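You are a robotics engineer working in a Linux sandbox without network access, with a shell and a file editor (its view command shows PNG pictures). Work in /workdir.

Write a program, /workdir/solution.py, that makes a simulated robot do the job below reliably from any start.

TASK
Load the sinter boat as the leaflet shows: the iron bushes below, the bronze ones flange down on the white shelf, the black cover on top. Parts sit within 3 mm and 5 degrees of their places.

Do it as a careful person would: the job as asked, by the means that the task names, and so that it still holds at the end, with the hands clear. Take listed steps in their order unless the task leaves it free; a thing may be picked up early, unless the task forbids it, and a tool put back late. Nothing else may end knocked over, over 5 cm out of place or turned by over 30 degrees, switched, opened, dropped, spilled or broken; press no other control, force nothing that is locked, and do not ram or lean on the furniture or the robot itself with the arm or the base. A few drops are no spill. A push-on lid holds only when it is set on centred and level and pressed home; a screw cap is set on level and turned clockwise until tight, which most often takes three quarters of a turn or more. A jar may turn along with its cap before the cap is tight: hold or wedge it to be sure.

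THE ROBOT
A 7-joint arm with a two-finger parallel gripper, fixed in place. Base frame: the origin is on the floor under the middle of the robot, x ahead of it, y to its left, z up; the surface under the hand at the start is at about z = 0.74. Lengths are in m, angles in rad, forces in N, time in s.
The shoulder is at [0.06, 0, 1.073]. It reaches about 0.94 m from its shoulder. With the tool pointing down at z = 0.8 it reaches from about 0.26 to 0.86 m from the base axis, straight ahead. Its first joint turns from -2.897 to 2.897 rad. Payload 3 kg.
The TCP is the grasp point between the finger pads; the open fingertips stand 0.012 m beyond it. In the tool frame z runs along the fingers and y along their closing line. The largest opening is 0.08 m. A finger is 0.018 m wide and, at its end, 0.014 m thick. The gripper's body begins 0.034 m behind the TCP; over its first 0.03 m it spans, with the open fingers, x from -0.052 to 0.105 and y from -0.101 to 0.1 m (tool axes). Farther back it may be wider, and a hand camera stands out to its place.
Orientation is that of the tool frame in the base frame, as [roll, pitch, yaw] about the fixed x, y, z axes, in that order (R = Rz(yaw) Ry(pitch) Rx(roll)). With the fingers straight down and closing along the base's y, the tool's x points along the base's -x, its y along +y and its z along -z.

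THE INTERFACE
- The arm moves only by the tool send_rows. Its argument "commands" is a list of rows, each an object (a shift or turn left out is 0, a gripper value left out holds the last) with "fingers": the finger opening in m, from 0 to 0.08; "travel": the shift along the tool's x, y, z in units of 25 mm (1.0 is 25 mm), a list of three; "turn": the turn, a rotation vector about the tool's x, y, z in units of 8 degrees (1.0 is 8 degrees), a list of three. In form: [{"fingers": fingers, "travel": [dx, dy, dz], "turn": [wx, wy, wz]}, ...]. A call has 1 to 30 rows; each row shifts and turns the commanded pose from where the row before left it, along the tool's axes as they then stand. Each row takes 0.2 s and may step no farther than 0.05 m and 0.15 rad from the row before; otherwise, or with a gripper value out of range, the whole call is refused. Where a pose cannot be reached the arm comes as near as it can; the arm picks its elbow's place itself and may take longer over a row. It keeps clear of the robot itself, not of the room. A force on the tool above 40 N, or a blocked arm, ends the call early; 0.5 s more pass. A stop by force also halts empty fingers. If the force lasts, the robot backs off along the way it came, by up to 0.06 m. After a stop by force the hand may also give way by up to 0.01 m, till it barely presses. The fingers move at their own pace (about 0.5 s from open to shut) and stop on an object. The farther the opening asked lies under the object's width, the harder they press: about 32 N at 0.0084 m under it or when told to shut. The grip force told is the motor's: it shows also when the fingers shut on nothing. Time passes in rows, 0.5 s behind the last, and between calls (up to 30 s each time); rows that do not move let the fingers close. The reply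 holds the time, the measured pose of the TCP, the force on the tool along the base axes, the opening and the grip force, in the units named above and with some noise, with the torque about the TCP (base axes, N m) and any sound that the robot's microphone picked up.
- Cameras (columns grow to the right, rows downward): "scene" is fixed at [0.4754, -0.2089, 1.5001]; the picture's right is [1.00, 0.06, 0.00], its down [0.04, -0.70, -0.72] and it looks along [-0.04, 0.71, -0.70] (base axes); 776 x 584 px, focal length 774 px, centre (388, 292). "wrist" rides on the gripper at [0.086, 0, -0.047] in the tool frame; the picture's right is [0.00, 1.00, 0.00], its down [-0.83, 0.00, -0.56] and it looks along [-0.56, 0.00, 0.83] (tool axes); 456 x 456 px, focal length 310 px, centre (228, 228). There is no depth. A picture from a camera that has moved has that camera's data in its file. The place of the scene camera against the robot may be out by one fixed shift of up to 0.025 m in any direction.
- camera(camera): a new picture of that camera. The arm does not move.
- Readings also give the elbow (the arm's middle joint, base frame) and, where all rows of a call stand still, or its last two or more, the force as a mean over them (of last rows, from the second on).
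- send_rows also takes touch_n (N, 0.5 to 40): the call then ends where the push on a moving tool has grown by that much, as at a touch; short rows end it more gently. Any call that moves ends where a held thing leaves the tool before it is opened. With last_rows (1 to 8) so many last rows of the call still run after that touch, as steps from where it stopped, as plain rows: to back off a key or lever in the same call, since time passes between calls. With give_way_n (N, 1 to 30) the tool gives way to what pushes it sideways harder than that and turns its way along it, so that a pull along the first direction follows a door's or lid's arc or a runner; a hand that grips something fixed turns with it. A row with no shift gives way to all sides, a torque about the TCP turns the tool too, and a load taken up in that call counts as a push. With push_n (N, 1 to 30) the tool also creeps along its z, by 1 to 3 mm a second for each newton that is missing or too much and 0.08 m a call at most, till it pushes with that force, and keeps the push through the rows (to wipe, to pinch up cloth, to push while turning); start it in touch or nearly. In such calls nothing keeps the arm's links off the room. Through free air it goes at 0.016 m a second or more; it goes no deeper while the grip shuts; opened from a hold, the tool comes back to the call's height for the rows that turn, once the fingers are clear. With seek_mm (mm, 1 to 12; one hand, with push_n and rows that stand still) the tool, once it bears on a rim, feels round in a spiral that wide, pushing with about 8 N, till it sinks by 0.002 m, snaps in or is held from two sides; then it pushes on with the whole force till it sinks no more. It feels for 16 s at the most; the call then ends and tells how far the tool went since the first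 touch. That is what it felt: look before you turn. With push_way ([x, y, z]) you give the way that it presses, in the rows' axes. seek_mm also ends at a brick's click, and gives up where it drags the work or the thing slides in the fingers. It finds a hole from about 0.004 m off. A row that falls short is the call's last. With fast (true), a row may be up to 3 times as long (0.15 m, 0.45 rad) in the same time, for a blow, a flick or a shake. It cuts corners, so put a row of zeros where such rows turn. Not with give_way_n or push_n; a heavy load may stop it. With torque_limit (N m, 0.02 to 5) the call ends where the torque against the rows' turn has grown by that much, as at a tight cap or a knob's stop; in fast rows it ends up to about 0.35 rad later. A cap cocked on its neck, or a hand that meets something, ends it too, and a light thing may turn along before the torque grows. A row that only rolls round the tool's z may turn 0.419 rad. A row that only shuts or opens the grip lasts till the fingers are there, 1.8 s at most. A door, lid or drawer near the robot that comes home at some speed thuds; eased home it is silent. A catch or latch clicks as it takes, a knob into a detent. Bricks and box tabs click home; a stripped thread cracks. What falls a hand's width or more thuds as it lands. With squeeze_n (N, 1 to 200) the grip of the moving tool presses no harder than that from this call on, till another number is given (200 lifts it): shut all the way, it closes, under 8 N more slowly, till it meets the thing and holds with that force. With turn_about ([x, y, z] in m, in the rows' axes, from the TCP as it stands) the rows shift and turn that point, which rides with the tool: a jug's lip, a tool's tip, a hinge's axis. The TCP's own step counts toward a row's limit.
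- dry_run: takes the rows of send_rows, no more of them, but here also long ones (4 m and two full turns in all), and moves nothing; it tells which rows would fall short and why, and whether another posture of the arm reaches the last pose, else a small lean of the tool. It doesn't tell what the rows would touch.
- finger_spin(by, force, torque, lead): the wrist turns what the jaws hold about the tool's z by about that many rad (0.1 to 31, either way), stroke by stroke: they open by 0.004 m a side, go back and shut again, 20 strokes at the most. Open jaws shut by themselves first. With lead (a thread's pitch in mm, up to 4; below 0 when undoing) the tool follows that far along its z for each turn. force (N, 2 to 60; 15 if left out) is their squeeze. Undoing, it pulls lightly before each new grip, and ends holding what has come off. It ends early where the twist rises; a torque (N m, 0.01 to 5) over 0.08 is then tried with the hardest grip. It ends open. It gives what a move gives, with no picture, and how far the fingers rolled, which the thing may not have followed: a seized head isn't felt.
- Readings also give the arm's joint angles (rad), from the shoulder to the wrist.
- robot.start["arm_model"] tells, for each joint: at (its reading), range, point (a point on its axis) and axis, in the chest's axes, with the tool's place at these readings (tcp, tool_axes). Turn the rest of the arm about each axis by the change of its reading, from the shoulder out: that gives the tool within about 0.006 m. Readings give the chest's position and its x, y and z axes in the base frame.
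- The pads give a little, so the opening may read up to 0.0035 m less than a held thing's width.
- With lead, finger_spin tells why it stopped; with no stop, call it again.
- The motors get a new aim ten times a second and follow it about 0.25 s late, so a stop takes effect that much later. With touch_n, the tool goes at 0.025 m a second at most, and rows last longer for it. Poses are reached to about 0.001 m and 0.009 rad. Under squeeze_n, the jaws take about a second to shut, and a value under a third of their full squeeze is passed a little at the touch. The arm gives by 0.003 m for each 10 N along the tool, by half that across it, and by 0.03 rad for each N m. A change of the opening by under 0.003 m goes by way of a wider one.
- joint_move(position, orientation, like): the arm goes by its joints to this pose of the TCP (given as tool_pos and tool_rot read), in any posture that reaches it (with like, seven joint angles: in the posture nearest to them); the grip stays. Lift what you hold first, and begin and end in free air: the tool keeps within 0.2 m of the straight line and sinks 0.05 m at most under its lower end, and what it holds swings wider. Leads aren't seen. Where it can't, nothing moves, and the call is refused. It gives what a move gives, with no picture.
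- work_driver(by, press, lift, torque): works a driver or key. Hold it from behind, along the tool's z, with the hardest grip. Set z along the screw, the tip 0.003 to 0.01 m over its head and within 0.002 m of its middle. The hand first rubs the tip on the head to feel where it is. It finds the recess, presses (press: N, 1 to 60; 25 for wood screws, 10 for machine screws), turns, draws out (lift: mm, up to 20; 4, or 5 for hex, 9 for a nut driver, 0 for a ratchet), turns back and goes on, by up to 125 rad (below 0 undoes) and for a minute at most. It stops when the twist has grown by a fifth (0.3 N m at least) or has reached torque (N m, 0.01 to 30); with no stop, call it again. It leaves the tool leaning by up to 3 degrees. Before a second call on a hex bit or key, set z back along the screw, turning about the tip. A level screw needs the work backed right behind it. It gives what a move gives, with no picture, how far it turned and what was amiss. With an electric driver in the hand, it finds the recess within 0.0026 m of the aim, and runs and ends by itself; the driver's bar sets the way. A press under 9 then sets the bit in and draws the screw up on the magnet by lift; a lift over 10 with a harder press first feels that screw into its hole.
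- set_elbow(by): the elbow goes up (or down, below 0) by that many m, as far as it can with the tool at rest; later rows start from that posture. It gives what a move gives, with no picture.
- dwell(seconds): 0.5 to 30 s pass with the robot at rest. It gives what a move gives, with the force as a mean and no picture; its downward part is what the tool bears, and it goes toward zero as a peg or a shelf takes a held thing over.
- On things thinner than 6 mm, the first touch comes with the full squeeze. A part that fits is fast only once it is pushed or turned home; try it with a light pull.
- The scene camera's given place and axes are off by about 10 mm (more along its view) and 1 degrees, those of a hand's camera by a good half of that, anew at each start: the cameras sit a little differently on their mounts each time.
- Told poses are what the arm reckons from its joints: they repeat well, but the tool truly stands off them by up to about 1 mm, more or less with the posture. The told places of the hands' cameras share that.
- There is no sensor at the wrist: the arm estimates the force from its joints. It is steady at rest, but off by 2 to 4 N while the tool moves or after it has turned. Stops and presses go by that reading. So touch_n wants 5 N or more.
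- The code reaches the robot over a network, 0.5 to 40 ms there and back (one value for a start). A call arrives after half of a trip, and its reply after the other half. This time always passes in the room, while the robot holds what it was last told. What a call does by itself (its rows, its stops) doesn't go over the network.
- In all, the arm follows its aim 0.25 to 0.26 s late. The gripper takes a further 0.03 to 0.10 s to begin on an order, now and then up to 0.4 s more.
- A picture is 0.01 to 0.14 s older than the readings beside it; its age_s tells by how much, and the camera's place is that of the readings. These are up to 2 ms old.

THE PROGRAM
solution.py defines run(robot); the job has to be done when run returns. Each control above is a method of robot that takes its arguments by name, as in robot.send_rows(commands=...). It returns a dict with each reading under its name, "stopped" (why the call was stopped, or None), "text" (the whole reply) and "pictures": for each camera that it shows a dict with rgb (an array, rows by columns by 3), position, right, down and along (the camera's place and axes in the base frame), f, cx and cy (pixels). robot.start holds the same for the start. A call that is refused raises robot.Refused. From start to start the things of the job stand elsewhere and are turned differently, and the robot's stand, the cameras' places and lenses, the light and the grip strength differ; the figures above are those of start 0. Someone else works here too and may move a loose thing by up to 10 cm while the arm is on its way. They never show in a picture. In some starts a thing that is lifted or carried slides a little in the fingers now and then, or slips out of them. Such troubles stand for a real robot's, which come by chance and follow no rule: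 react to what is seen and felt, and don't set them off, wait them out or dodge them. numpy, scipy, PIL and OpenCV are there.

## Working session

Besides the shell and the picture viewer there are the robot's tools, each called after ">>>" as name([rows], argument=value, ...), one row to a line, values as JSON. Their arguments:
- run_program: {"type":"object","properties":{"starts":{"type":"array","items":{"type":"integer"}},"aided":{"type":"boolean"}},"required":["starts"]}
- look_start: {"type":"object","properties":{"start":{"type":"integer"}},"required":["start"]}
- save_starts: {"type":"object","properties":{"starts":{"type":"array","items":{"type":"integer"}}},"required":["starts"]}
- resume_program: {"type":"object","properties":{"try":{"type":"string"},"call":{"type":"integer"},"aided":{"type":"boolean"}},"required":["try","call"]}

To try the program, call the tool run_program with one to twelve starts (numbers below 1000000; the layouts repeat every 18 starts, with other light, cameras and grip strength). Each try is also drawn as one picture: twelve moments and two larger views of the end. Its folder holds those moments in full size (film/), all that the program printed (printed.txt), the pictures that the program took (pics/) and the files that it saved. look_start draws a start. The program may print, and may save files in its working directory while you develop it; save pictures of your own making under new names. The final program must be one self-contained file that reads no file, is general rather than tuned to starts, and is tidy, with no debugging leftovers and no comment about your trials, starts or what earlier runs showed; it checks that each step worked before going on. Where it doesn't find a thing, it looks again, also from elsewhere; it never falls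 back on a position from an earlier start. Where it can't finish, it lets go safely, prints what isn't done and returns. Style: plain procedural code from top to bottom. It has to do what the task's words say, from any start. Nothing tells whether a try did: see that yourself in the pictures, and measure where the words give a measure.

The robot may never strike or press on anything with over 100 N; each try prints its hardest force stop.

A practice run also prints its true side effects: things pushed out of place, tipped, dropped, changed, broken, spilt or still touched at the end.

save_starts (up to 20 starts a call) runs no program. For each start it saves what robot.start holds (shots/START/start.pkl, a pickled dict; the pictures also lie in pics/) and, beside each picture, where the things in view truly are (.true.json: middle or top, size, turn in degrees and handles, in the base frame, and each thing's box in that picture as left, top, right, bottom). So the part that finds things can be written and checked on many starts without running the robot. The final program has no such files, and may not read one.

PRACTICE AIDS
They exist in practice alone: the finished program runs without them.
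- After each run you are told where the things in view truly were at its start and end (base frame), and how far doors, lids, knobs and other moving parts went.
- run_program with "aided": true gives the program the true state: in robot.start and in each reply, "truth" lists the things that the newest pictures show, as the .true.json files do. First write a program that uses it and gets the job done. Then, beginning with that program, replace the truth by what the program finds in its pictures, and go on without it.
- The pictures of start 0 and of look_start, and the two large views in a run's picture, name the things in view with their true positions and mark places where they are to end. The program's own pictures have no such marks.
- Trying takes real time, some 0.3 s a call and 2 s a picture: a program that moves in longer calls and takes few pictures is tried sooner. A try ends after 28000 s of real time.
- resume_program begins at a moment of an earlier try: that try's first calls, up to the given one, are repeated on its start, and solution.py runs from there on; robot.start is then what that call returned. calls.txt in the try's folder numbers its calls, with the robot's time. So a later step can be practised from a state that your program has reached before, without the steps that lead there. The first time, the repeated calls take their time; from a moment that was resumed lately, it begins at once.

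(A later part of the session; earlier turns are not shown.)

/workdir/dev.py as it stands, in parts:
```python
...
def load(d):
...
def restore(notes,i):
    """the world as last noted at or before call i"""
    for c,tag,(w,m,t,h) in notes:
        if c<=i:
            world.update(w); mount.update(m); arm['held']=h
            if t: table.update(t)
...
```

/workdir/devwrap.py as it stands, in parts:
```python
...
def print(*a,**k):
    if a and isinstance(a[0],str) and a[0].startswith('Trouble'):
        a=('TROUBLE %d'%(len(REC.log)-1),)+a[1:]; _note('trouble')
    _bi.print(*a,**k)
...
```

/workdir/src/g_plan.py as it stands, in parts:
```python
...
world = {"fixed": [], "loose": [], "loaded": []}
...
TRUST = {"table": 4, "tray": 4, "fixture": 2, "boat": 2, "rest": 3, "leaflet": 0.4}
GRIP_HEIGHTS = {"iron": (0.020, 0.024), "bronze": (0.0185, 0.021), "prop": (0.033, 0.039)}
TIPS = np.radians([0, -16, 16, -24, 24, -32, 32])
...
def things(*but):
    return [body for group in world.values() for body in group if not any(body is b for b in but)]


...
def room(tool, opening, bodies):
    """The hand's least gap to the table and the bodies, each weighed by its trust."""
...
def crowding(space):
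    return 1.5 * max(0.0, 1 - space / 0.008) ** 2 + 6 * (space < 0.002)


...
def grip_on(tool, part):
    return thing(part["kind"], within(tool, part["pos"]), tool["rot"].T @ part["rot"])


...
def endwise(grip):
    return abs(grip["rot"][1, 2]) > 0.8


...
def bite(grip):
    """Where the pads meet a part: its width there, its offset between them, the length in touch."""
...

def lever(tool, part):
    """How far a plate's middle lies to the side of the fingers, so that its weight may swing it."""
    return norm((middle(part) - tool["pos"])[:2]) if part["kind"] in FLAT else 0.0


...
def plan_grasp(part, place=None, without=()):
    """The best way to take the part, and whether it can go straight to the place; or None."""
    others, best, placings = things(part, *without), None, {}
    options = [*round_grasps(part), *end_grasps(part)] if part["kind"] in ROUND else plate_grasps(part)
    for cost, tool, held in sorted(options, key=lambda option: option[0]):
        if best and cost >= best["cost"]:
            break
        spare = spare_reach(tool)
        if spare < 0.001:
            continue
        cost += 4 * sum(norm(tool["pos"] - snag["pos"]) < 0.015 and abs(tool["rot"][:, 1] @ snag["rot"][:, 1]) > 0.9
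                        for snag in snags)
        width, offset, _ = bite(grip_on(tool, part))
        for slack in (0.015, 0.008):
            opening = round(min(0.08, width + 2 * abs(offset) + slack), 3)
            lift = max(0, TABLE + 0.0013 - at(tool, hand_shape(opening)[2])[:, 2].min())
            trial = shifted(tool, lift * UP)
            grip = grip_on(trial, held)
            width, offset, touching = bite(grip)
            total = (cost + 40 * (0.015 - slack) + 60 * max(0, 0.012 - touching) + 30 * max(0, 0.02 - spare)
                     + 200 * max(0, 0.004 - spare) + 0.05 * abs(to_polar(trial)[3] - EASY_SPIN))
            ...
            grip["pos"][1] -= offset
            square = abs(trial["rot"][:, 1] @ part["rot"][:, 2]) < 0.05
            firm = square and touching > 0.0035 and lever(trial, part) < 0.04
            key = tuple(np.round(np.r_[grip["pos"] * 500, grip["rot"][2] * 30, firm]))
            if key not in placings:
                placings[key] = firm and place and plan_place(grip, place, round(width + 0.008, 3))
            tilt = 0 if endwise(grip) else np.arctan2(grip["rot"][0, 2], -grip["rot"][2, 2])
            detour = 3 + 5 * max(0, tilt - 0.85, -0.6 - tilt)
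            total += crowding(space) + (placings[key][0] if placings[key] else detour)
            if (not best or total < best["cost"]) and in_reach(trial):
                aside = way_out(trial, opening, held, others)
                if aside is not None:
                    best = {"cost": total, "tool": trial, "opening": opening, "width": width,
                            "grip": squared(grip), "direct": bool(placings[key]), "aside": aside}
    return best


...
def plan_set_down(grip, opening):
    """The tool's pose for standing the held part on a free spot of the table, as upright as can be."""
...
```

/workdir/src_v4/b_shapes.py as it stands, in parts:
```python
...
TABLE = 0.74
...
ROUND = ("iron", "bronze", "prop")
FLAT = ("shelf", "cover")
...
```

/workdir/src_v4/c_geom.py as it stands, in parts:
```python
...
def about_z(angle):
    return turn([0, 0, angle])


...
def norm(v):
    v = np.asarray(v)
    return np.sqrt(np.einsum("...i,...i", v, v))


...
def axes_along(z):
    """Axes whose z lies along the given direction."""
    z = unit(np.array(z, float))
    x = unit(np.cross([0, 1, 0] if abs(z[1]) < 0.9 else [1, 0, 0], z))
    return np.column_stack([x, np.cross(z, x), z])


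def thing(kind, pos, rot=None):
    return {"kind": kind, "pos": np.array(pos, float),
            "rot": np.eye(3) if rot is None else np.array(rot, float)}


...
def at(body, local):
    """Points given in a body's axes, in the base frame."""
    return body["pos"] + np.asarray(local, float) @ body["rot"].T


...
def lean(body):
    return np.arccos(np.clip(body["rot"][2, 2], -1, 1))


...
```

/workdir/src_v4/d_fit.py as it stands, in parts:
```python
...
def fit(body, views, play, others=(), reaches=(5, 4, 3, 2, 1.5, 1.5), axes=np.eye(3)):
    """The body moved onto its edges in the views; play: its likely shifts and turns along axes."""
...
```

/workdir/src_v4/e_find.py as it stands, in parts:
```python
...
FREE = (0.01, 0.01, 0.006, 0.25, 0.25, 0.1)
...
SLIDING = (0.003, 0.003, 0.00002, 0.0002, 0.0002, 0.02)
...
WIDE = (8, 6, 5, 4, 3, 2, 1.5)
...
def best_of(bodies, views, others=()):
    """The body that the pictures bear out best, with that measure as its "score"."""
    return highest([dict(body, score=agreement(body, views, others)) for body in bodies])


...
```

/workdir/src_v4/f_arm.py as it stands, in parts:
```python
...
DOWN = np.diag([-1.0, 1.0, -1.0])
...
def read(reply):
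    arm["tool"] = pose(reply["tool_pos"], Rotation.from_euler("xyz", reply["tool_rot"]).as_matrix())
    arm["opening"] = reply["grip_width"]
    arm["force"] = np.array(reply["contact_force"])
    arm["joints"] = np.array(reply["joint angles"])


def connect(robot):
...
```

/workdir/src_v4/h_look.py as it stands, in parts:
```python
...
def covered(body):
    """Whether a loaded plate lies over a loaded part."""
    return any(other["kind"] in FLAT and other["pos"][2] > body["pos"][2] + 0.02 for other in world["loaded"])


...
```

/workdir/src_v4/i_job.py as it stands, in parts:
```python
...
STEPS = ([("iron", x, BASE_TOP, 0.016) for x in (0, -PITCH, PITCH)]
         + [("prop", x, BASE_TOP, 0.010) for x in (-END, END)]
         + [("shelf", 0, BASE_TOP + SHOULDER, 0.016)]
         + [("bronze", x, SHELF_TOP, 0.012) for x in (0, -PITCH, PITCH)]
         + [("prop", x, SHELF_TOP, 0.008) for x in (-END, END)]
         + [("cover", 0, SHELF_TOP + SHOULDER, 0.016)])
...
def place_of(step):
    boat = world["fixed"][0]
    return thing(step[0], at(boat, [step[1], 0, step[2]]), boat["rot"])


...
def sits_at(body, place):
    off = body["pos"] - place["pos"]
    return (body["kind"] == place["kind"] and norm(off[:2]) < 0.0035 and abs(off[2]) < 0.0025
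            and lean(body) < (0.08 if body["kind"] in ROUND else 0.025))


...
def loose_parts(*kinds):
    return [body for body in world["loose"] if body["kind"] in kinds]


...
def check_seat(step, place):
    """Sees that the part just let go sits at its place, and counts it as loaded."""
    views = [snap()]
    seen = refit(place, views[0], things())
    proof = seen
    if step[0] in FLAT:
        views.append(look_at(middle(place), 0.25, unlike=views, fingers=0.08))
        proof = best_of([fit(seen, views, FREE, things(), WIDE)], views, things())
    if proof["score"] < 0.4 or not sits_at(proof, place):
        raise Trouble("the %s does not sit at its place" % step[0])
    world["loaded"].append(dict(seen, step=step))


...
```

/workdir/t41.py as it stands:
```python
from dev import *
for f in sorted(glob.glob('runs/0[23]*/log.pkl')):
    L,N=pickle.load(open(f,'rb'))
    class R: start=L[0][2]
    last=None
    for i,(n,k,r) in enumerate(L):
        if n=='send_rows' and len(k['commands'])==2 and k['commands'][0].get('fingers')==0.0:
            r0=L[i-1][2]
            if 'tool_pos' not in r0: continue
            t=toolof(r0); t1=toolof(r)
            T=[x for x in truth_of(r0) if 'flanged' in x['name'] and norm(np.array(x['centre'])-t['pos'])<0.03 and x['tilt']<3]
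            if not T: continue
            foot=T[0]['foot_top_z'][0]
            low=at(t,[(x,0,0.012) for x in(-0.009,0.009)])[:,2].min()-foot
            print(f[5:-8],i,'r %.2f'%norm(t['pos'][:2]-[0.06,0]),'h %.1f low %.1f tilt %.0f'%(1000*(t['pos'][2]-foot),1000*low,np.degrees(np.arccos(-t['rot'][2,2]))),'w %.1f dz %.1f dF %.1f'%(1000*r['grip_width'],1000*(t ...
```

View /workdir/v/a.png

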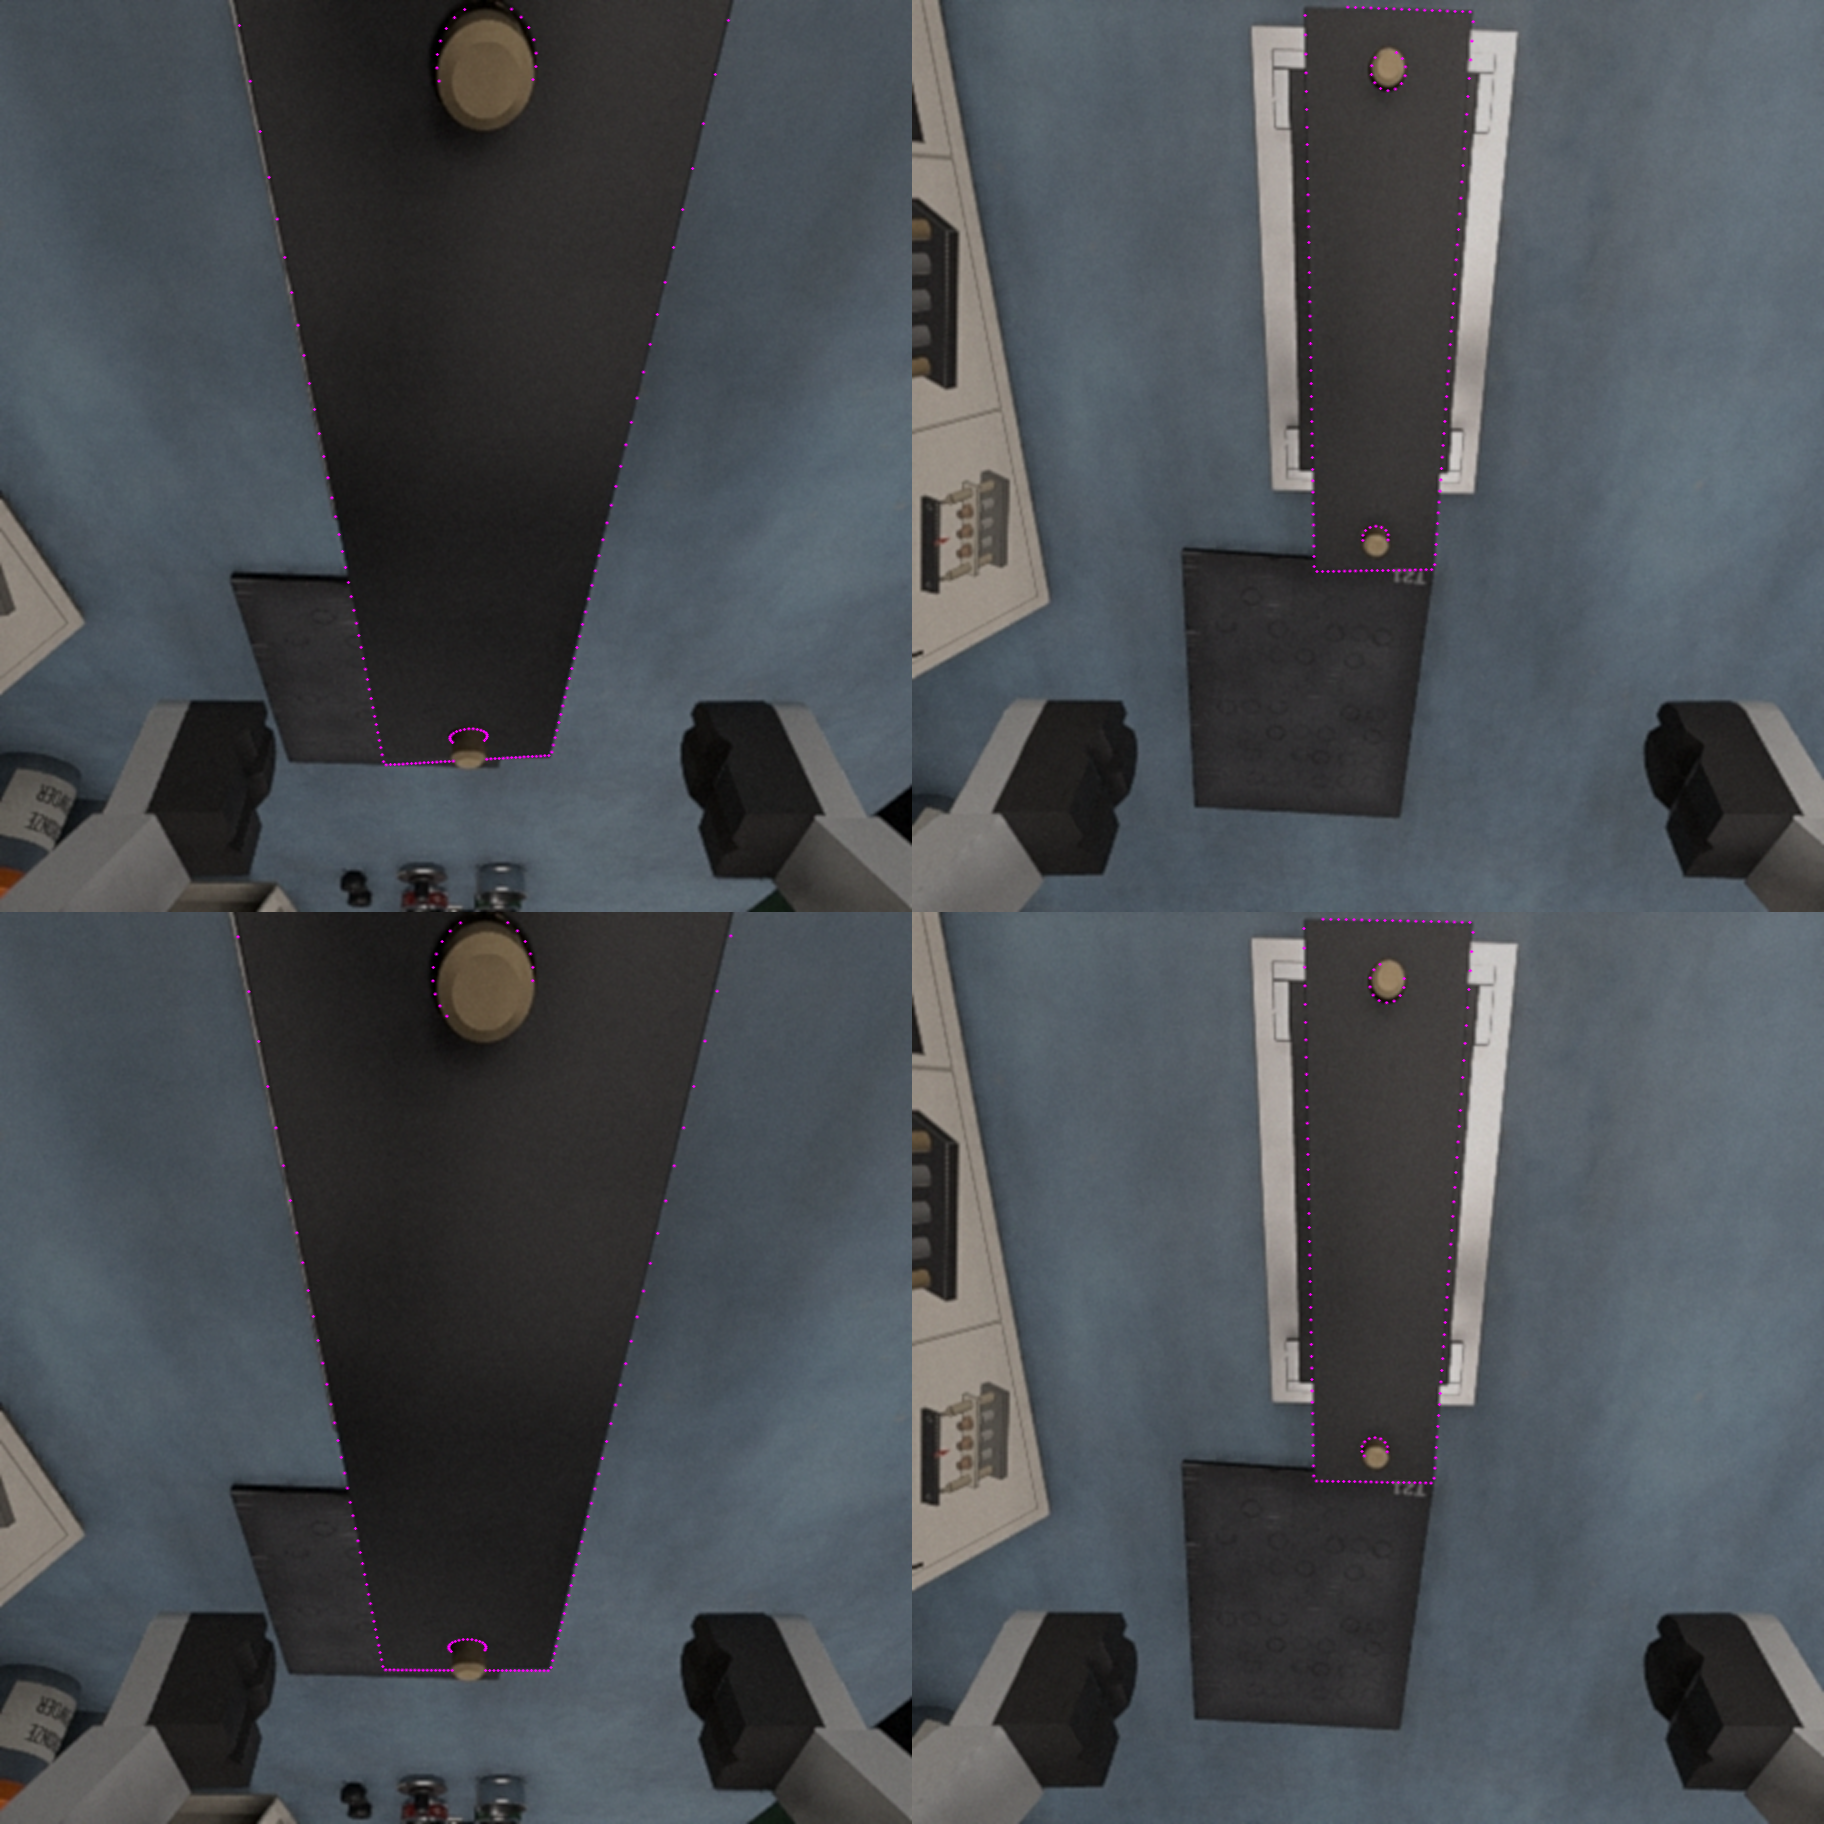

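```bash
cd /workdir; cat runs/032_start3001/printed.txt | cut -c1-200 | head -30; wc -l runs/032_start3001/calls.txt; grep -n -i "stop\|force" runs/032_start3001/calls.txt | head; sed -n 1,3p runs/032_start3001/calls.txt; tail -n +228 runs/032_start3001/calls.txt | cut -c1-150 | awk 'NR<20'
```

```text
Trouble: the fingers did not shut on the bronze
Trouble: the fingers did not shut on the bronze
Trouble: a move stopped: stopped in row 8: the held thing left the tool; the commanded pose is now the measured one
Trouble: a move stopped: stopped in row 8: the held thing left the tool; the commanded pose is now the measured one
Trouble: the cover does not sit at its place
Giving up: no prop was found
Not done: prop, prop, shelf
429 runs/032_start3001/calls.txt
1 6.1 s send_rows
2 6.1 s camera
3 8.6 s send_rows
228 476.4 s send_rows
229 476.4 s camera
230 479.6 s send_rows
231 479.6 s camera
232 484.0 s send_rows
233 484.0 s camera
234 492.9 s send_rows
235 492.9 s camera
236 496.1 s send_rows
237 496.1 s camera
238 498.6 s send_rows
239 503.5 s send_rows
240 504.6 s send_rows
241 506.7 s send_rows
242 507.8 s send_rows
243 508.9 s send_rows
244 512.0 s send_rows
245 512.0 s camera
246 515.2 s send_rows
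```

```bash
cd /workdir; python3 - <<'E'
import re
def sub(f,a,b):
    s=open(f).read(); assert s.count(a)==1,(f,a,s.count(a)); open(f,'w').write(s.replace(a,b))
g='src/g_plan.py'
sub(g,'"bronze": (0.0185, 0.021)','"bronze": (0.0185, 0.021, 0.0235)')
sub(g,'''def lever(tool, part):''','''def flange_risk(tool, part, width):
    """The cost of the fingers passing close to a bronze bush's flange as they shut on its shank."""
    on_shank = part["kind"] == "bronze" and width < 0.022 and not endwise(grip_on(tool, part))
    return 1500 * max(0, 0.0045 - room(tool, 0.03, [part])) if on_shank else 0.0


def snag_risk(tool):
    """The cost of closing the same way, or at the same height, as where taking a part went wrong."""
    return sum(4 * (abs(tool["rot"][:, 1] @ snag["rot"][:, 1]) > 0.9) + (abs((tool["pos"] - snag["pos"])[2]) < 0.0015)
               for snag in snags if norm(tool["pos"] - snag["pos"]) < 0.015)


def lever(tool, part):''')
sub(g,'''        cost += 4 * sum(norm(tool["pos"] - snag["pos"]) < 0.015 and abs(tool["rot"][:, 1] @ snag["rot"][:, 1]) > 0.9
                        for snag in snags)
''','''        cost += snag_risk(tool)
''')
sub(g,'''            total += crowding(space) + (placings[key][0] if placings[key] else detour)
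''','''            total += crowding(space) + flange_risk(trial, part, width)
            total += placings[key][0] if placings[key] else detour
''')
h='src/h_look.py'
sub(h,'''    """Whether a loaded plate lies over a loaded part."""
    return any(other["kind"] in FLAT and other["pos"][2] > body["pos"][2] + 0.02 for other in world["loaded"])''',
'''    """Whether a plate lies over a loaded part."""
    return any(other["pos"][2] > body["pos"][2] + 0.02 and norm((other["pos"] - body["pos"])[:2]) < 0.12
               for other in things() if other["kind"] in FLAT)''')
j='src/i_job.py'
sub(j,'''            and lean(body) < (0.08 if body["kind"] in ROUND else 0.025))''',
'''            and lean(body) < 0.08 and (body["kind"] in ROUND or abs(body["rot"][2, 0]) < 0.025))''')
sub(j,'''        proof = best_of([fit(seen, views, FREE, things(), WIDE)], views, things())
''','''        level, free = (best_of([fit(seen, views, play, things(), WIDE)], views, things()) for play in (SLIDING, FREE))
        proof = level if level["score"] > free["score"] - 0.04 else free
''')
E
./build.sh dev; awk 'length>120' src/*.py; cat t37.py | head -40; cat t8.py; cat par.sh
```

```text
# plate grasps under measuring noise
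exec(open('dev.py').read())
import copy
rng=np.random.default_rng(0); d=sys.argv[1]
L,N=pickle.load(open(d+'/log.pkl','rb')); p=L[0][2]['pictures']['wrist']; p['rgb']=cv2.imdecode(p['rgb'],1)
class R: start=L[0][2]
connect(R)
for kind in FLAT:
    out=[]
    for k in range(6):
        restore(copy.deepcopy(N[:1]),N[0][0])
        world['loose']=[b for b in world['loose'] if b['kind'] not in (('iron',) if kind=='shelf' else ('shelf','prop','bronze'))]
        for b in things():
            if b['kind'] in ('leaflet','rest')+FLAT: b['pos']=b['pos']+rng.normal(0,1,3)*[.0012,.0012,.0004]
        part=loose_parts(kind)[0]; g=plan_grasp(part,place_of([s for s in STEPS if s[0]==kind][0]))
        out.append('%.1f/%d'%(g['cost'],1000*lever(g['tool'],part)) if g else 'NONE'+('+slide' if plan_slide(part) else ''))
    if any(o[0]=='N' or float(o.split('/')[0])>3 for o in out): print(int(d.split('start')[1])%18,kind,*out)
# offline survey: candidates against the truth
exec(open('dev.py').read())
for d in sys.argv[1:]:
    L,V,T,_=load(d); t0=time.time(); V=[v for v in V if v['call']<=38]
    T=[]
    for n,k,r in L[:39]:
        for t in truth_of(r):
            if t['name'] in NAMES and not any(u['centre']==t['centre'] for u in T): T.append(t)
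    it=iter(V)
    def go(*a,**k): pass
    def snap(): return next(it)
    class R: start=L[0][2]
    arm['robot']=R
    def err(b):
        c=at(b,[0,0,{'iron':.014,'bronze':.011,'prop':.03,'shelf':.01,'cover':.004}.get(b['kind'],0)])
        return min(norm((c-t['centre'])[:3 if b['kind'] in MIDDLE else 2]) for t in T if NAMES[t['name']]==b['kind'])
    out=[]
    _c=candidates
    def candidates(kind,views,area):
        F=_c(kind,views,area)
        out.append(kind[:2]+':'+' '.join('%s%d'%('' if err(b)<0.005 else '~' if err(b)<0.015 else 'X',100*b['score']) for b in F[:COUNT[kind]+3])); return F
    def confirmed(b): return b if err(b)<0.015 else None
    find_the_work()
    print(d[5:],' | '.join(out),[k for k in COUNT if missing(k)],'%.0fs'%(time.time()-t0))
#!/bin/bash
s=$1; shift; printf '%s\n' "$@" | OMP_NUM_THREADS=1 OPENBLAS_NUM_THREADS=1 xargs -P2 -I{} sh -c "python3 $s {} 2>&1 | cat > /tmp/par_\$\$.txt; cat /tmp/par_\$\$.txt"
```

```bash
cd /workdir; cat /tmp/dirs | tr '\n' ' '; cat > t43.py <<'E'
exec(open('dev.py').read())
import copy
d=sys.argv[1]
L,N=pickle.load(open(d+'/log.pkl','rb')); p=L[0][2]['pictures']['wrist']; p['rgb']=cv2.imdecode(p['rgb'],1)
class R: start=L[0][2]
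connect(R)
restore(copy.deepcopy(N[:1]),N[0][0])
world['loose']=[b for b in world['loose'] if b['kind'] not in ('iron','shelf')]
for s in STEPS[:6]: world['loaded'].append(dict(place_of(s),step=s))
out=[];t0=time.time()
for part in loose_parts('bronze'):
    g=plan_grasp(part,place_of(STEPS[6]))
    if not g: out.append('NONE'); continue
    t=g['tool']; low=at(t,[(x,0,0.012) for x in(-0.009,0.009)])[:,2].min()-part['pos'][2]
    out.append('c%.1f low%.1f t%d touch%d w%d%s'%(g['cost'],1000*low,np.degrees(np.arccos(-t['rot'][2,2])),1000*bite(g['grip'])[2],1000*g['width'],'' if g['direct'] else ' D'))
# a lying one on a free spot
spot=plan_set_down(thing('bronze',[0,0,0.02],DOWN),0.05)['pos']
for a in (0,1,2,3,4,5):
    ax=about_z(a)@[np.sin(1.91),0,np.cos(1.91)]
    part=dict(thing('bronze',np.r_[spot[:2],TABLE+0.0125]-0.009*ax,axes_along(ax)),score=1)
    g=plan_grasp(part,place_of(STEPS[6]))
    out.append('L c%.1f f%.1f%s'%(g['cost'],flange_risk(g['tool'],part,g['width']),'' if g['direct'] else 'D') if g else 'L NONE')
print(int(d.split('start')[1])%18,' | '.join(out),'%.0fs'%(time.time()-t0))
E
./par.sh t43.py $(cat /tmp/dirs)
```

```text
/workdir/runs/020_start144 /workdir/runs/031_start217 /workdir/runs/024_start200 /workdir/runs/024_start201 /workdir/runs/031_start220 /workdir/runs/031_start221 /workdir/runs/031_start222 /workdir/runs/024_start205 /workdir/runs/031_start224 /workdir/runs/020_start153 /workdir/runs/024_start208 /workdir/runs/031_start227 /workdir/runs/019_start120 /workdir/runs/031_start229 /workdir/runs/024_start212 /workdir/runs/019_start123 /workdir/runs/031_start232 /workdir/runs/024_start215 1 c0.6 low9.0 t0 touch11 w20 | c0.2 low9.0 t0 touch11 w20 | c1.3 low9.4 t12 touch10 w20 | L c4.8 f0.0 | L c4.2 f0.2 | L c9.3 f0.0D | L c9.3 f0.0D | L c4.4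 f0.2 | L c9.3 f0.0D 34s
0 c0.4 low9.0 t0 touch11 w20 | c1.5 low8.9 t24 touch10 w20 | c1.5 low8.9 t24 touch10 w20 | L c9.3 f0.0D | L c9.3 f0.0D | L c4.3 f0.2 | L c4.2 f0.2 | L c9.3 f0.0D | L c9.3 f0.0D 40s
2 c1.0 low10.3 t8 touch9 w20 | c0.2 low9.0 t0 touch12 w20 | c1.1 low10.3 t8 touch9 w20 | L c4.4 f0.2 | L c4.3 f0.2 | L c4.3 f0.2 | L c4.2 f0.2 | L c4.3 f0.2 | L c9.3 f0.0D 19s
3 c0.2 low9.0 t0 touch11 w20 | c1.3 low9.4 t7 touch9 w20 | c1.5 low9.2 t17 touch10 w20 | L c4.3 f0.2 | L c4.2 f0.2 | L c9.3 f0.0D | L c9.3 f0.0D | L c4.4 f0.2 | L c4.3 f0.2 28s
4 c0.2 low9.0 t0 touch12 w20 | c1.0 low10.0 t6 touch9 w20 | c0.2 low6.5 t14 touch12 w20 | L c4.3 f0.2 | L c4.3 f0.2 | L c4.2 f0.2 | L c4.3 f0.2 | L c9.3 f0.0D | L c4.4 f0.2 24s
5 c0.4 low6.4 t15 touch12 w20 | c0.2 low9.0 t0 touch12 w20 | c0.3 low9.0 t0 touch11 w20 | L c4.7 f0.0 | L c4.2 f0.2 | L c9.3 f0.0D | L c9.3 f0.0D | L c4.4 f0.2 | L c9.3 f0.0D 31s
6 c0.2 low9.0 t0 touch12 w20 | c0.2 low9.0 t0 touch12 w20 | c0.2 low9.0 t0 touch12 w20 | L c4.3 f0.2 | L c4.3 f0.2 | L c4.2 f0.2 | L c4.2 f0.2 | L c9.2 f0.0D | L c9.3 f0.0D 25s
7 c0.2 low9.0 t0 touch11 w20 | c0.2 low9.0 t0 touch12 w20 | c0.4 low9.0 t0 touch11 w20 | L c4.3 f0.2 | L c4.3 f0.2 | L c4.2 f0.2 | L c4.2 f0.2 | L c9.3 f0.0D | L c4.4 f0.2 21s
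8 c0.2 low9.0 t0 touch12 w20 | c0.2 low9.0 t0 touch12 w20 | c0.3 low5.8 t17 touch12 w20 | L c4.8 f0.0 | L c4.2 f0.2 | L c4.3 f0.2 | L c9.3 f0.0D | L c4.4 f0.2 | L c4.3 f0.2 24s
9 c0.2 low9.0 t0 touch11 w20 | c1.0 low10.4 t8 touch9 w20 | c1.5 low8.9 t24 touch10 w20 | L c4.3 f0.2 | L c4.2 f0.2 | L c4.8 f0.0 | L c9.3 f0.0D | L c4.4 f0.2 | L c4.3 f0.2 23s
10 c0.2 low9.0 t0 touch12 w20 | c0.2 low9.0 t0 touch12 w20 | c0.8 low10.3 t7 touch9 w20 | L c9.3 f0.0D | L c4.7 f0.0 | L c9.3 f0.0D | L c9.3 f0.0D | L c4.4 f0.2 | L c4.3 f0.2 35s
11 c0.3 low9.0 t0 touch11 w20 | c0.3 low9.0 t0 touch12 w20 | c0.2 low9.0 t0 touch12 w20 | L c4.5 f0.0 | L c4.5 f0.0 | L c9.3 f0.0D | L c9.3 f0.0D | L c4.3 f0.2 | L c9.3 f0.0D 34s
12 c0.2 low9.0 t0 touch12 w20 | c0.2 low9.0 t0 touch12 w20 | c0.2 low9.0 t0 touch11 w20 | L c4.3 f0.2 | L c4.3 f0.2 | L c4.2 f0.2 | L c4.2 f0.2 | L c9.2 f0.0D | L c9.3 f0.0D 23s
13 c0.2 low9.0 t0 touch12 w20 | c0.2 low9.0 t0 touch11 w20 | c2.8 low9.9 t40 touch8 w20 | L c4.3 f0.2 | L c4.3 f0.2 | L c4.2 f0.2 | L c4.2 f0.2 | L c9.2 f0.0D | L c9.3 f0.0D 24s
14 c0.2 low9.0 t0 touch11 w20 | c0.2 low9.0 t0 touch12 w20 | c1.1 low10.3 t8 touch9 w20 | L c4.3 f0.2 | L c4.3 f0.2 | L c4.2 f0.2 | L c4.2 f0.2 | L c9.2 f0.0D | L c9.3 f0.0D 26s
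15 c0.2 low9.0 t0 touch12 w20 | c0.4 low9.0 t0 touch11 w20 | c0.6 low9.0 t0 touch12 w20 | L c4.3 f0.2 | L c4.3 f0.2 | L c4.2 f0.2 | L c4.2 f0.2 | L c9.2 f0.0D | L c9.3 f0.0D 23s
16 c0.2 low9.0 t0 touch12 w20 | c0.2 low9.0 t0 touch12 w20 | c0.2 low9.0 t0 touch12 w20 | L c4.8 f0.0 | L c4.3 f0.2 | L c4.2 f0.2 | L c9.3 f0.0D | L c9.3 f0.0D | L c4.4 f0.2 26s
17 c0.2 low9.0 t0 touch11 w20 | c0.3 low5.8 t18 touch12 w20 | c1.1 low10.3 t7 touch9 w20 | L c4.3 f0.2 | L c4.3 f0.2 | L c4.2 f0.2 | L c9.3 f0.0D | L c9.3 f0.0D | L c4.4 f0.2 25s
```

```bash
cd /workdir; sed 's/^import copy/import copy\nflange_risk=lambda *a:0.0\nGRIP_HEIGHTS["bronze"]=(0.0185,0.021)/' t43.py > t43b.py; ./par.sh t43b.py runs/020_start144 runs/031_start217
```

```text
1 c0.5 low6.5 t0 touch14 w20 | c0.1 low6.5 t0 touch14 w20 | c1.1 low6.9 t12 touch13 w20 | L c4.8 f0.0 | L c3.6 f0.0 | L c9.3 f0.0D | L c9.3 f0.0D | L c3.8 f0.0 | L c9.3 f0.0D 23s
0 c0.3 low6.5 t0 touch14 w20 | c1.3 low6.4 t24 touch13 w20 | c1.3 low6.4 t24 touch13 w20 | L c9.0 f0.0D | L c9.1 f0.0D | L c3.7 f0.0 | L c3.6 f0.0 | L c9.3 f0.0D | L c9.0 f0.0D 27s
```

>>> run_program(starts=[3001,3006,3009,3010,3011,3012], aided=true)

```text
start 3001: the program ran to its end; ended at 546 s after 260 calls; force stops 0; side effects: none; picture: runs/034_start3001/film.png
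truly, at the start (base frame, m): long iron bush middle [0.82, -0.042, 0.754], turned -137.0 degrees; flanged bronze bush middle [0.675, 0.335, 0.757], turned 86.0 degrees; long iron bush middle [0.473, 0.117, 0.754], turned -158.0 degrees; flanged bronze bush middle [0.85, 0.406, 0.751], turned 46.0 degrees; long iron bush middle [0.8, 0.077, 0.754], turned -131.0 degrees; flanged bronze bush middle [0.503, 0.176, 0.751], turned -106.0 degrees; ceramic prop middle [0.528, 0.017, 0.77], turned 112.0 degrees; ceramic prop middle [0.55, -0.197, 0.77], turned -5.0 degrees; ceramic prop middle [0.605, -0.212, 0.77], turned -62.0 degrees; ceramic prop middle [0.478, 0.011, 0.77], turned 142.0 degrees; ceramic shelf middle [0.561, -0.38, 0.75], turned 123.0 degrees; graphite cover middle [0.797, -0.216, 0.758], turned -90.0 degrees; sinter boat base middle [0.65, 0.015, 0.76], turned -90.0 degrees; bush carrier tray middle [0.699, 0.312, 0.743], turned -3.0 degrees
truly, at the end (base frame, m): long iron bush middle [0.651, -0.03, 0.774], turned -45.0 degrees; flanged bronze bush middle [0.65, 0.061, 0.823], turned 50.0 degrees; long iron bush middle [0.65, 0.016, 0.774], turned -173.0 degrees; flanged bronze bush middle [0.651, -0.03, 0.823], turned -72.0 degrees; long iron bush middle [0.65, 0.062, 0.774], turned -62.0 degrees; flanged bronze bush middle [0.651, 0.015, 0.823], turned -128.0 degrees; ceramic prop middle [0.65, 0.104, 0.79], turned 154.0 degrees; ceramic prop middle [0.65, -0.072, 0.842], turned -61.0 degrees; ceramic prop middle [0.65, -0.072, 0.79], turned -11.0 degrees; ceramic prop middle [0.65, 0.104, 0.842], turned 141.0 degrees; ceramic shelf middle [0.65, 0.016, 0.814], turned 90.0 degrees; graphite cover middle [0.651, 0.016, 0.86], turned -90.0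 degrees; sinter boat base middle [0.65, 0.016, 0.76], turned -90.0 degrees; bush carrier tray middle [0.699, 0.312, 0.743], turned -3.0 degrees
TROUBLE 195 a move stopped: stopped in row 7: the held thing left the tool; the commanded pose is now the measured one
Done: all twelve parts were seen at their places.
clock 546 real 488 cpu 86 calls 261

start 3006: the program ran to its end; ended at 509 s after 261 calls; force stops 0; side effects: none; picture: runs/034_start3006/film.png
truly, at the start (base frame, m): long iron bush middle [0.301, 0.507, 0.754], turned 37.0 degrees; flanged bronze bush middle [0.245, 0.765, 0.757], turned -21.0 degrees; long iron bush middle [0.136, 0.719, 0.754], turned -171.0 degrees; flanged bronze bush middle [0.32, 0.807, 0.757], turned -138.0 degrees; long iron bush middle [0.043, 0.746, 0.754], turned -136.0 degrees; flanged bronze bush middle [0.229, 0.832, 0.757], turned 62.0 degrees; ceramic prop middle [0.439, 0.681, 0.77], turned 99.0 degrees; ceramic prop middle [0.638, 0.206, 0.77], turned -131.0 degrees; ceramic prop middle [0.777, 0.225, 0.77], turned -113.0 degrees; ceramic prop middle [0.365, 0.456, 0.77], turned 94.0 degrees; ceramic shelf middle [0.569, 0.616, 0.75], turned -19.0 degrees; graphite cover middle [0.687, 0.376, 0.758], turned -48.0 degrees
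truly, at the end (base frame, m): long iron bush middle [0.416, 0.575, 0.774], turned 18.0 degrees; flanged bronze bush middle [0.449, 0.542, 0.823], turned -53.0 degrees; long iron bush middle [0.481, 0.51, 0.774], turned 150.0 degrees; flanged bronze bush middle [0.417, 0.575, 0.823], turned 105.0 degrees; long iron bush middle [0.449, 0.542, 0.774], turned 178.0 degrees; flanged bronze bush middle [0.482, 0.51, 0.823], turned -61.0 degrees; ceramic prop middle [0.512, 0.479, 0.79], turned 55.0 degrees; ceramic prop middle [0.387, 0.604, 0.842], turned -106.0 degrees; ceramic prop middle [0.512, 0.48, 0.842], turned -85.0 degrees; ceramic prop middle [0.388, 0.604, 0.79], turned 86.0 degrees; ceramic shelf middle [0.45, 0.542, 0.814], turned -45.0 degrees; graphite cover middle [0.449, 0.542, 0.86], turned -45.0 degrees
Done: all twelve parts were seen at their places.
clock 509 real 456 cpu 70 calls 262

start 3009: the program ran to its end; ended at 547 s after 254 calls; force stops 0; side effects: none; picture: runs/034_start3009/film.png
truly, at the start (base frame, m): long iron bush middle [0.821, 0.131, 0.754], turned -15.0 degrees; flanged bronze bush middle [0.777, 0.269, 0.756], turned -18.0 degrees; long iron bush middle [0.67, 0.451, 0.76], turned 66.0 degrees; flanged bronze bush middle [0.503, 0.154, 0.751], turned 161.0 degrees; long iron bush middle [0.83, 0.303, 0.754], turned -157.0 degrees; flanged bronze bush middle [0.712, 0.504, 0.754], turned 32.0 degrees; ceramic prop middle [0.774, -0.056, 0.77], turned -162.0 degrees; ceramic prop middle [0.554, -0.228, 0.77], turned -120.0 degrees; ceramic prop middle [0.463, -0.038, 0.77], turned 35.0 degrees; ceramic prop middle [0.658, -0.366, 0.77], turned 42.0 degrees; ceramic shelf middle [0.705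, -0.227, 0.764], turned -72.0 degrees; graphite cover middle [0.791, -0.2, 0.758], turned -72.0 degrees
truly, at the end (base frame, m): long iron bush middle [0.651, 0.11, 0.774], turned 66.0 degrees; flanged bronze bush middle [0.652, 0.109, 0.823], turned 61.0 degrees; long iron bush middle [0.651, 0.065, 0.774], turned 30.0 degrees; flanged bronze bush middle [0.652, 0.064, 0.823], turned 141.0 degrees; long iron bush middle [0.651, 0.018, 0.774], turned -89.0 degrees; flanged bronze bush middle [0.652, 0.018, 0.823], turned 78.0 degrees; ceramic prop middle [0.651, -0.023, 0.79], turned -157.0 degrees; ceramic prop middle [0.652, 0.153, 0.842], turned -96.0 degrees; ceramic prop middle [0.651, 0.153, 0.79], turned 41.0 degrees; ceramic prop middle [0.652, -0.024, 0.842], turned 74.0 degrees; ceramic shelf middle [0.652, 0.064, 0.814], turned -90.0 degrees; graphite cover middle [0.652, 0.065, 0.86], turned -90.0 degrees
Done: all twelve parts were seen at their places.
clock 547 real 493 cpu 95 calls 255

start 3010: the program ran to its end; ended at 512 s after 246 calls; force stops 0; side effects: none; picture: runs/034_start3010/film.png
truly, at the start (base frame, m): long iron bush middle [0.43, 0.118, 0.754], turned -27.0 degrees; flanged bronze bush middle [0.625, 0.14, 0.755], turned -98.0 degrees; long iron bush middle [0.635, 0.38, 0.76], turned -54.0 degrees; flanged bronze bush middle [0.7, 0.007, 0.751], turned 13.0 degrees; long iron bush middle [0.747, 0.277, 0.76], turned -156.0 degrees; flanged bronze bush middle [0.61, 0.311, 0.755], turned -144.0 degrees; ceramic prop middle [0.762, -0.04, 0.77], turned 85.0 degrees; ceramic prop middle [0.743, -0.081, 0.77], turned -70.0 degrees; ceramic prop middle [0.581, -0.279, 0.77], turned 80.0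 degrees; ceramic prop middle [0.505, -0.439, 0.77], turned 152.0 degrees; ceramic shelf middle [0.448, -0.263, 0.75], turned 124.0 degrees; graphite cover middle [0.745, -0.293, 0.758], turned -89.0 degrees; bush carrier tray middle [0.702, 0.27, 0.743], turned -1.0 degrees
truly, at the end (base frame, m): long iron bush middle [0.6, -0.036, 0.774], turned -44.0 degrees; flanged bronze bush middle [0.6, -0.083, 0.823], turned 84.0 degrees; long iron bush middle [0.599, -0.082, 0.774], turned -87.0 degrees; flanged bronze bush middle [0.599, -0.036, 0.823], turned -63.0 degrees; long iron bush middle [0.6, 0.01, 0.774], turned -178.0 degrees; flanged bronze bush middle [0.6, 0.01, 0.823], turned 127.0 degrees; ceramic prop middle [0.6, -0.123, 0.79], turned 164.0 degrees; ceramic prop middle [0.599, 0.053, 0.79], turned -3.0 degrees; ceramic prop middle [0.599, 0.052, 0.842], turned 108.0 degrees; ceramic prop middle [0.599, -0.123, 0.842], turned -163.0 degrees; ceramic shelf middle [0.599, -0.036, 0.814], turned 90.0 degrees; graphite cover middle [0.6, -0.036, 0.86], turned -90.0 degrees; bush carrier tray middle [0.702, 0.27, 0.743], turned -1.0 degrees
Done: all twelve parts were seen at their places.
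clock 512 real 476 cpu 104 calls 247

start 3011: the program ran to its end; ended at 495 s after 245 calls; force stops 0; side effects: none; picture: runs/034_start3011/film.png
truly, at the start (base frame, m): long iron bush middle [0.812, -0.134, 0.754], turned 116.0 degrees; flanged bronze bush middle [0.65, 0.16, 0.755], turned 70.0 degrees; long iron bush middle [0.48, 0.133, 0.754], turned 124.0 degrees; flanged bronze bush middle [0.717, 0.107, 0.751], turned 140.0 degrees; long iron bush middle [0.767, 0.034, 0.754], turned -144.0 degrees; flanged bronze bush middle [0.803, 0.148, 0.751], turned -174.0 degrees; ceramic prop middle [0.541, 0.014, 0.77], turned 86.0 degrees; ceramic prop middle [0.754, -0.042, 0.77], turned 116.0 degrees; ceramic prop middle [0.547, -0.17, 0.77], turned 33.0 degrees; ceramic prop middle [0.496, -0.424, 0.77], turned -131.0 degrees; ceramic shelf middle [0.71, -0.308, 0.764], turned -101.0 degrees; graphite cover middle [0.799, -0.326, 0.758], turned -101.0 degrees
truly, at the end (base frame, m): long iron bush middle [0.65, -0.081, 0.774], turned -159.0 degrees; flanged bronze bush middle [0.649, -0.082, 0.823], turned -113.0 degrees; long iron bush middle [0.65, 0.011, 0.774], turned 107.0 degrees; flanged bronze bush middle [0.65, 0.01, 0.823], turned 146.0 degrees; long iron bush middle [0.65, -0.035, 0.774], turned -147.0 degrees; flanged bronze bush middle [0.65, -0.036, 0.823], turned -111.0 degrees; ceramic prop middle [0.65, 0.053, 0.842], turned 145.0 degrees; ceramic prop middle [0.65, -0.123, 0.79], turned 120.0 degrees; ceramic prop middle [0.65, 0.053, 0.79], turned 53.0 degrees; ceramic prop middle [0.65, -0.123, 0.842], turned -86.0 degrees; ceramic shelf middle [0.649, -0.035, 0.814], turned -90.0 degrees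; graphite cover middle [0.65, -0.034, 0.86], turned -90.0 degrees
Done: all twelve parts were seen at their places.
clock 495 real 441 cpu 73 calls 246

start 3012: the program ran to its end; ended at 472 s after 235 calls; force stops 0; side effects: none; picture: runs/034_start3012/film.png
truly, at the start (base frame, m): long iron bush middle [0.734, 0.072, 0.754], turned -61.0 degrees; flanged bronze bush middle [0.731, -0.01, 0.751], turned 107.0 degrees; long iron bush middle [0.5, 0.034, 0.754], turned -80.0 degrees; flanged bronze bush middle [0.771, -0.081, 0.751], turned -143.0 degrees; long iron bush middle [0.532, 0.382, 0.76], turned -92.0 degrees; flanged bronze bush middle [0.603, 0.232, 0.757], turned 73.0 degrees; ceramic prop middle [0.496, 0.084, 0.77], turned -116.0 degrees; ceramic prop middle [0.677, 0.064, 0.77], turned 146.0 degrees; ceramic prop middle [0.471, -0.075, 0.77], turned -60.0 degrees; ceramic prop middle [0.792, -0.197, 0.77], turned -106.0 degrees; ceramic shelf middle [0.631, -0.307, 0.764], turned -117.0 degrees; graphite cover middle [0.711, -0.347, 0.758], turned -117.0 degrees; plate rest middle [0.671, -0.327, 0.747], turned -117.0 degrees
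truly, at the end (base frame, m): long iron bush middle [0.6, 0.01, 0.774], turned -112.0 degrees; flanged bronze bush middle [0.6, -0.036, 0.823], turned 64.0 degrees; long iron bush middle [0.6, -0.081, 0.774], turned -130.0 degrees; flanged bronze bush middle [0.6, -0.081, 0.823], turned -61.0 degrees; long iron bush middle [0.599, -0.036, 0.774], turned -132.0 degrees; ceramic prop middle [0.6, -0.124, 0.79], turned -126.0 degrees; ceramic prop middle [0.6, -0.124, 0.842], turned 66.0 degrees; ceramic prop middle [0.6, 0.053, 0.79], turned -50.0 degrees; ceramic prop middle [0.6, 0.052, 0.842], turned -16.0 degrees; ceramic shelf middle [0.6, -0.036, 0.814], turned -90.0 degrees; graphite cover middle [0.6, -0.035, 0.86], turned -90.0 degrees; plate rest middle [0.672, -0.328, 0.747], turned -117.0 degrees
Done: all twelve parts were seen at their places.
clock 472 real 428 cpu 71 calls 236
```

```bash
cd /workdir; for d in runs/034_*; do echo "== $d"; grep -E "found|TROUBLE|DOUBT|closer|calls ([5-9]|[1-9][0-9])$|grip|untw|DETOUR|missing|bronze" $d/out.txt | cut -c1-170; done; echo; cat runs/0[23]*/out.txt | grep "seen \[" | awk '{print $NF}' | sort -n | head -20 | tr '\n' ' '; sed -i "s#runs/0\[23\]\*/log.pkl#runs/034*/log.pkl#" t41.py; python3 t41.py
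```

```text
== runs/034_start3001
   closer #43 bronze [0.851, 0.407, 0.749] 0.46>0.71
#43 t107 found le0.88 sh0.70 co0.85 tr0.83 re0.67 pr0.81 pr0.76 pr0.73 pr0.69 br0.72 br0.69 br0.71 ir0.73 ir0.67 ir0.67 mount [-3.3 -3.8  2.8]
   grip [ 0.552  0.127 -0.225] 0.2
#148 t320 bronze (0.504 0.176 0.740) lean 0 s0.77 | cost 0.2 spin 1.6 tilt 0 open 35/19.0
#163 t348 bronze (0.676 0.336 0.745) lean 0 s0.78 | cost 0.2 spin 1.6 tilt 0 open 35/19.2
#178 t378 bronze (0.850 0.406 0.740) lean 0 s0.69 | cost 3.0 spin 3.1 tilt 39 open 35/18.6
TROUBLE 195 a move stopped: stopped in row 7: the held thing left the tool; the commanded pose is now the measured one
   missing []
== runs/034_start3006
#38 t69 found le0.74 sh0.77 co0.87 tr0.81 re0.81 pr0.83 pr0.77 pr0.72 pr0.69 br0.71 br0.67 br0.65 ir0.68 ir0.68 ir0.68 mount [3.  3.1 9.6]
   grip [-0.288  0.055  0.542] 0.1
   seat [ 1.605  1.598 -0.135] calls 25
#165 t324 bronze (0.245 0.766 0.746) lean 0 s0.83 | cost 0.4 spin 1.6 tilt 0 open 35/19.1
#180 t355 bronze (0.320 0.807 0.746) lean 0 s0.82 | cost 1.5 spin 3.1 tilt 24 open 35/19.3
#196 t386 bronze (0.228 0.832 0.746) lean 0 s0.82 | cost 1.5 spin 3.1 tilt 24 open 35/18.9
   grip [-0.101  0.089 -0.409] 1.0
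== runs/034_start3009
   closer #42 bronze [0.777, 0.269, 0.754] 0.43>0.67
   closer #46 bronze [0.715, 0.504, 0.752] 0.41>0.71
   closer #50 iron [0.67, 0.451, 0.761] 0.54>0.63
#50 t147 found le0.86 sh0.67 co0.80 tr0.73 re0.69 pr0.73 pr0.72 pr0.70 pr0.70 br0.68 br0.67 br0.71 ir0.67 ir0.61 ir0.63 mount [ 1.9 -3.8 -7.7]
   grip [-1.313 -0.137  0.5  ] 0.1
#156 t349 bronze (0.504 0.155 0.740) lean 0 s0.75 | cost 0.2 spin 1.6 tilt 0 open 35/19.1
#173 t386 bronze (0.774 0.269 0.745) lean 21 s0.63 | cost 1.3 spin -0.2 tilt -15 open 35/19.1
#190 t426 bronze (0.713 0.501 0.744) lean 13 s0.70 | cost 1.6 spin 0.2 tilt -24 open 35/18.8
   grip [-0.6   -0.115  1.627] 0.2
== runs/034_start3010
   closer #42 iron [0.747, 0.277, 0.761] 0.59>0.68
#42 t106 found le0.81 sh0.67 co0.81 tr0.72 re0.70 pr0.80 pr0.78 pr0.70 pr0.69 br0.72 br0.69 br0.67 ir0.71 ir0.62 ir0.68 mount [-4.3 -0.6 -2.5]
   grip [ 0.001 -0.     0.399] 0.0
   grip [ 1.23  -0.074 -0.102] 0.1
#147 t312 bronze (0.699 0.006 0.740) lean 0 s0.65 | cost 0.2 spin 2.9 tilt 0 open 35/19.5
#164 t348 bronze (0.613 0.310 0.744) lean 17 s0.70 | cost 0.3 spin 2.6 tilt 0 open 35/19.4
#182 t390 bronze (0.625 0.141 0.743) lean 14 s0.73 | cost 1.1 spin -1.9 tilt -8 open 35/19.2
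   grip [ 1.095 -0.115 -0.189] 0.3
== runs/034_start3011
   closer #42 bronze [0.802, 0.148, 0.749] 0.57>0.80
#42 t106 found le0.88 sh0.70 co0.85 tr0.82 re0.62 pr0.83 pr0.79 pr0.78 pr0.73 br0.71 br0.68 br0.80 ir0.72 ir0.67 ir0.65 mount [-0.5 -0.1 11.7]
   grip [-0.     0.001  0.399] 0.0
   grip [ 0.311 -0.132  0.167] 0.1
#149 t314 bronze (0.803 0.148 0.740) lean 0 s0.70 | cost 0.3 spin 0.3 tilt 0 open 35/19.1
#164 t342 bronze (0.717 0.108 0.740) lean 0 s0.79 | cost 0.2 spin 1.3 tilt 0 open 35/19.5
#182 t376 bronze (0.651 0.163 0.744) lean 15 s0.79 | cost 0.5 spin -1.8 tilt 0 open 35/19.1
   grip [ 0.296 -0.181 -0.029] 0.0
== runs/034_start3012
#38 t71 found le0.84 sh0.69 co0.87 tr0.84 re0.65 pr0.80 pr0.77 pr0.76 pr0.72 br0.71 br0.71 br0.64 ir0.66 ir0.65 ir0.61 mount [-5.8  1.1 -0.2]
   grip [-0.626 -0.111  0.063] 0.1
#143 t299 bronze (0.731 -0.009 0.740) lean 0 s0.72 | cost 0.3 spin 2.4 tilt 0 open 35/19.4
#158 t326 bronze (0.602 0.234 0.745) lean 0 s0.79 | cost 0.2 spin 1.6 tilt 0 open 35/19.0
#173 t354 bronze (0.772 -0.080 0.740) lean 0 s0.72 | cost 0.2 spin 0.3 tilt 0 open 35/19.4

0.44 0.49 0.51 0.53 0.54 0.54 0.56 0.57 0.58 0.59 0.59 0.60 0.60 0.60 0.60 0.60 0.60 0.60 0.61 0.61 034_start3001 148 r 0.48 h 20.9 low 8.9 tilt 0 w 19.0 dz -0.1 dF -0.2
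034_start3001 163 r 0.70 h 19.8 low 7.8 tilt 0 w 19.2 dz 0.1 dF 0.1
034_start3001 178 r 0.89 h 27.1 low 12.1 tilt 40 w 18.6 dz -0.1 dF 3.1
034_start3006 165 r 0.79 h 20.5 low 8.5 tilt 0 w 19.1 dz 0.0 dF 0.2
034_start3006 180 r 0.85 h 22.6 low 8.0 tilt 24 w 19.3 dz -0.2 dF 0.8
034_start3006 196 r 0.85 h 22.5 low 7.9 tilt 24 w 18.9 dz -0.2 dF -0.7
034_start3009 156 r 0.47 h 20.6 low 8.6 tilt 0 w 19.1 dz -0.2 dF 0.0
034_start3010 147 r 0.64 h 21.0 low 9.0 tilt 0 w 19.5 dz -0.1 dF -0.6
034_start3011 149 r 0.76 h 20.7 low 8.7 tilt 0 w 19.1 dz -0.1 dF -0.2
034_start3011 164 r 0.67 h 20.6 low 8.6 tilt 0 w 19.5 dz -0.1 dF -0.3
034_start3012 143 r 0.67 h 20.1 low 8.1 tilt 0 w 19.4 dz 0.0 dF 0.0
034_start3012 158 r 0.59 h 20.2 low 8.2 tilt 0 w 19.0 dz 0.0 dF 0.1
034_start3012 173 r 0.72 h 21.1 low 9.1 tilt 0 w 19.4 dz -0.1 dF -0.6
```

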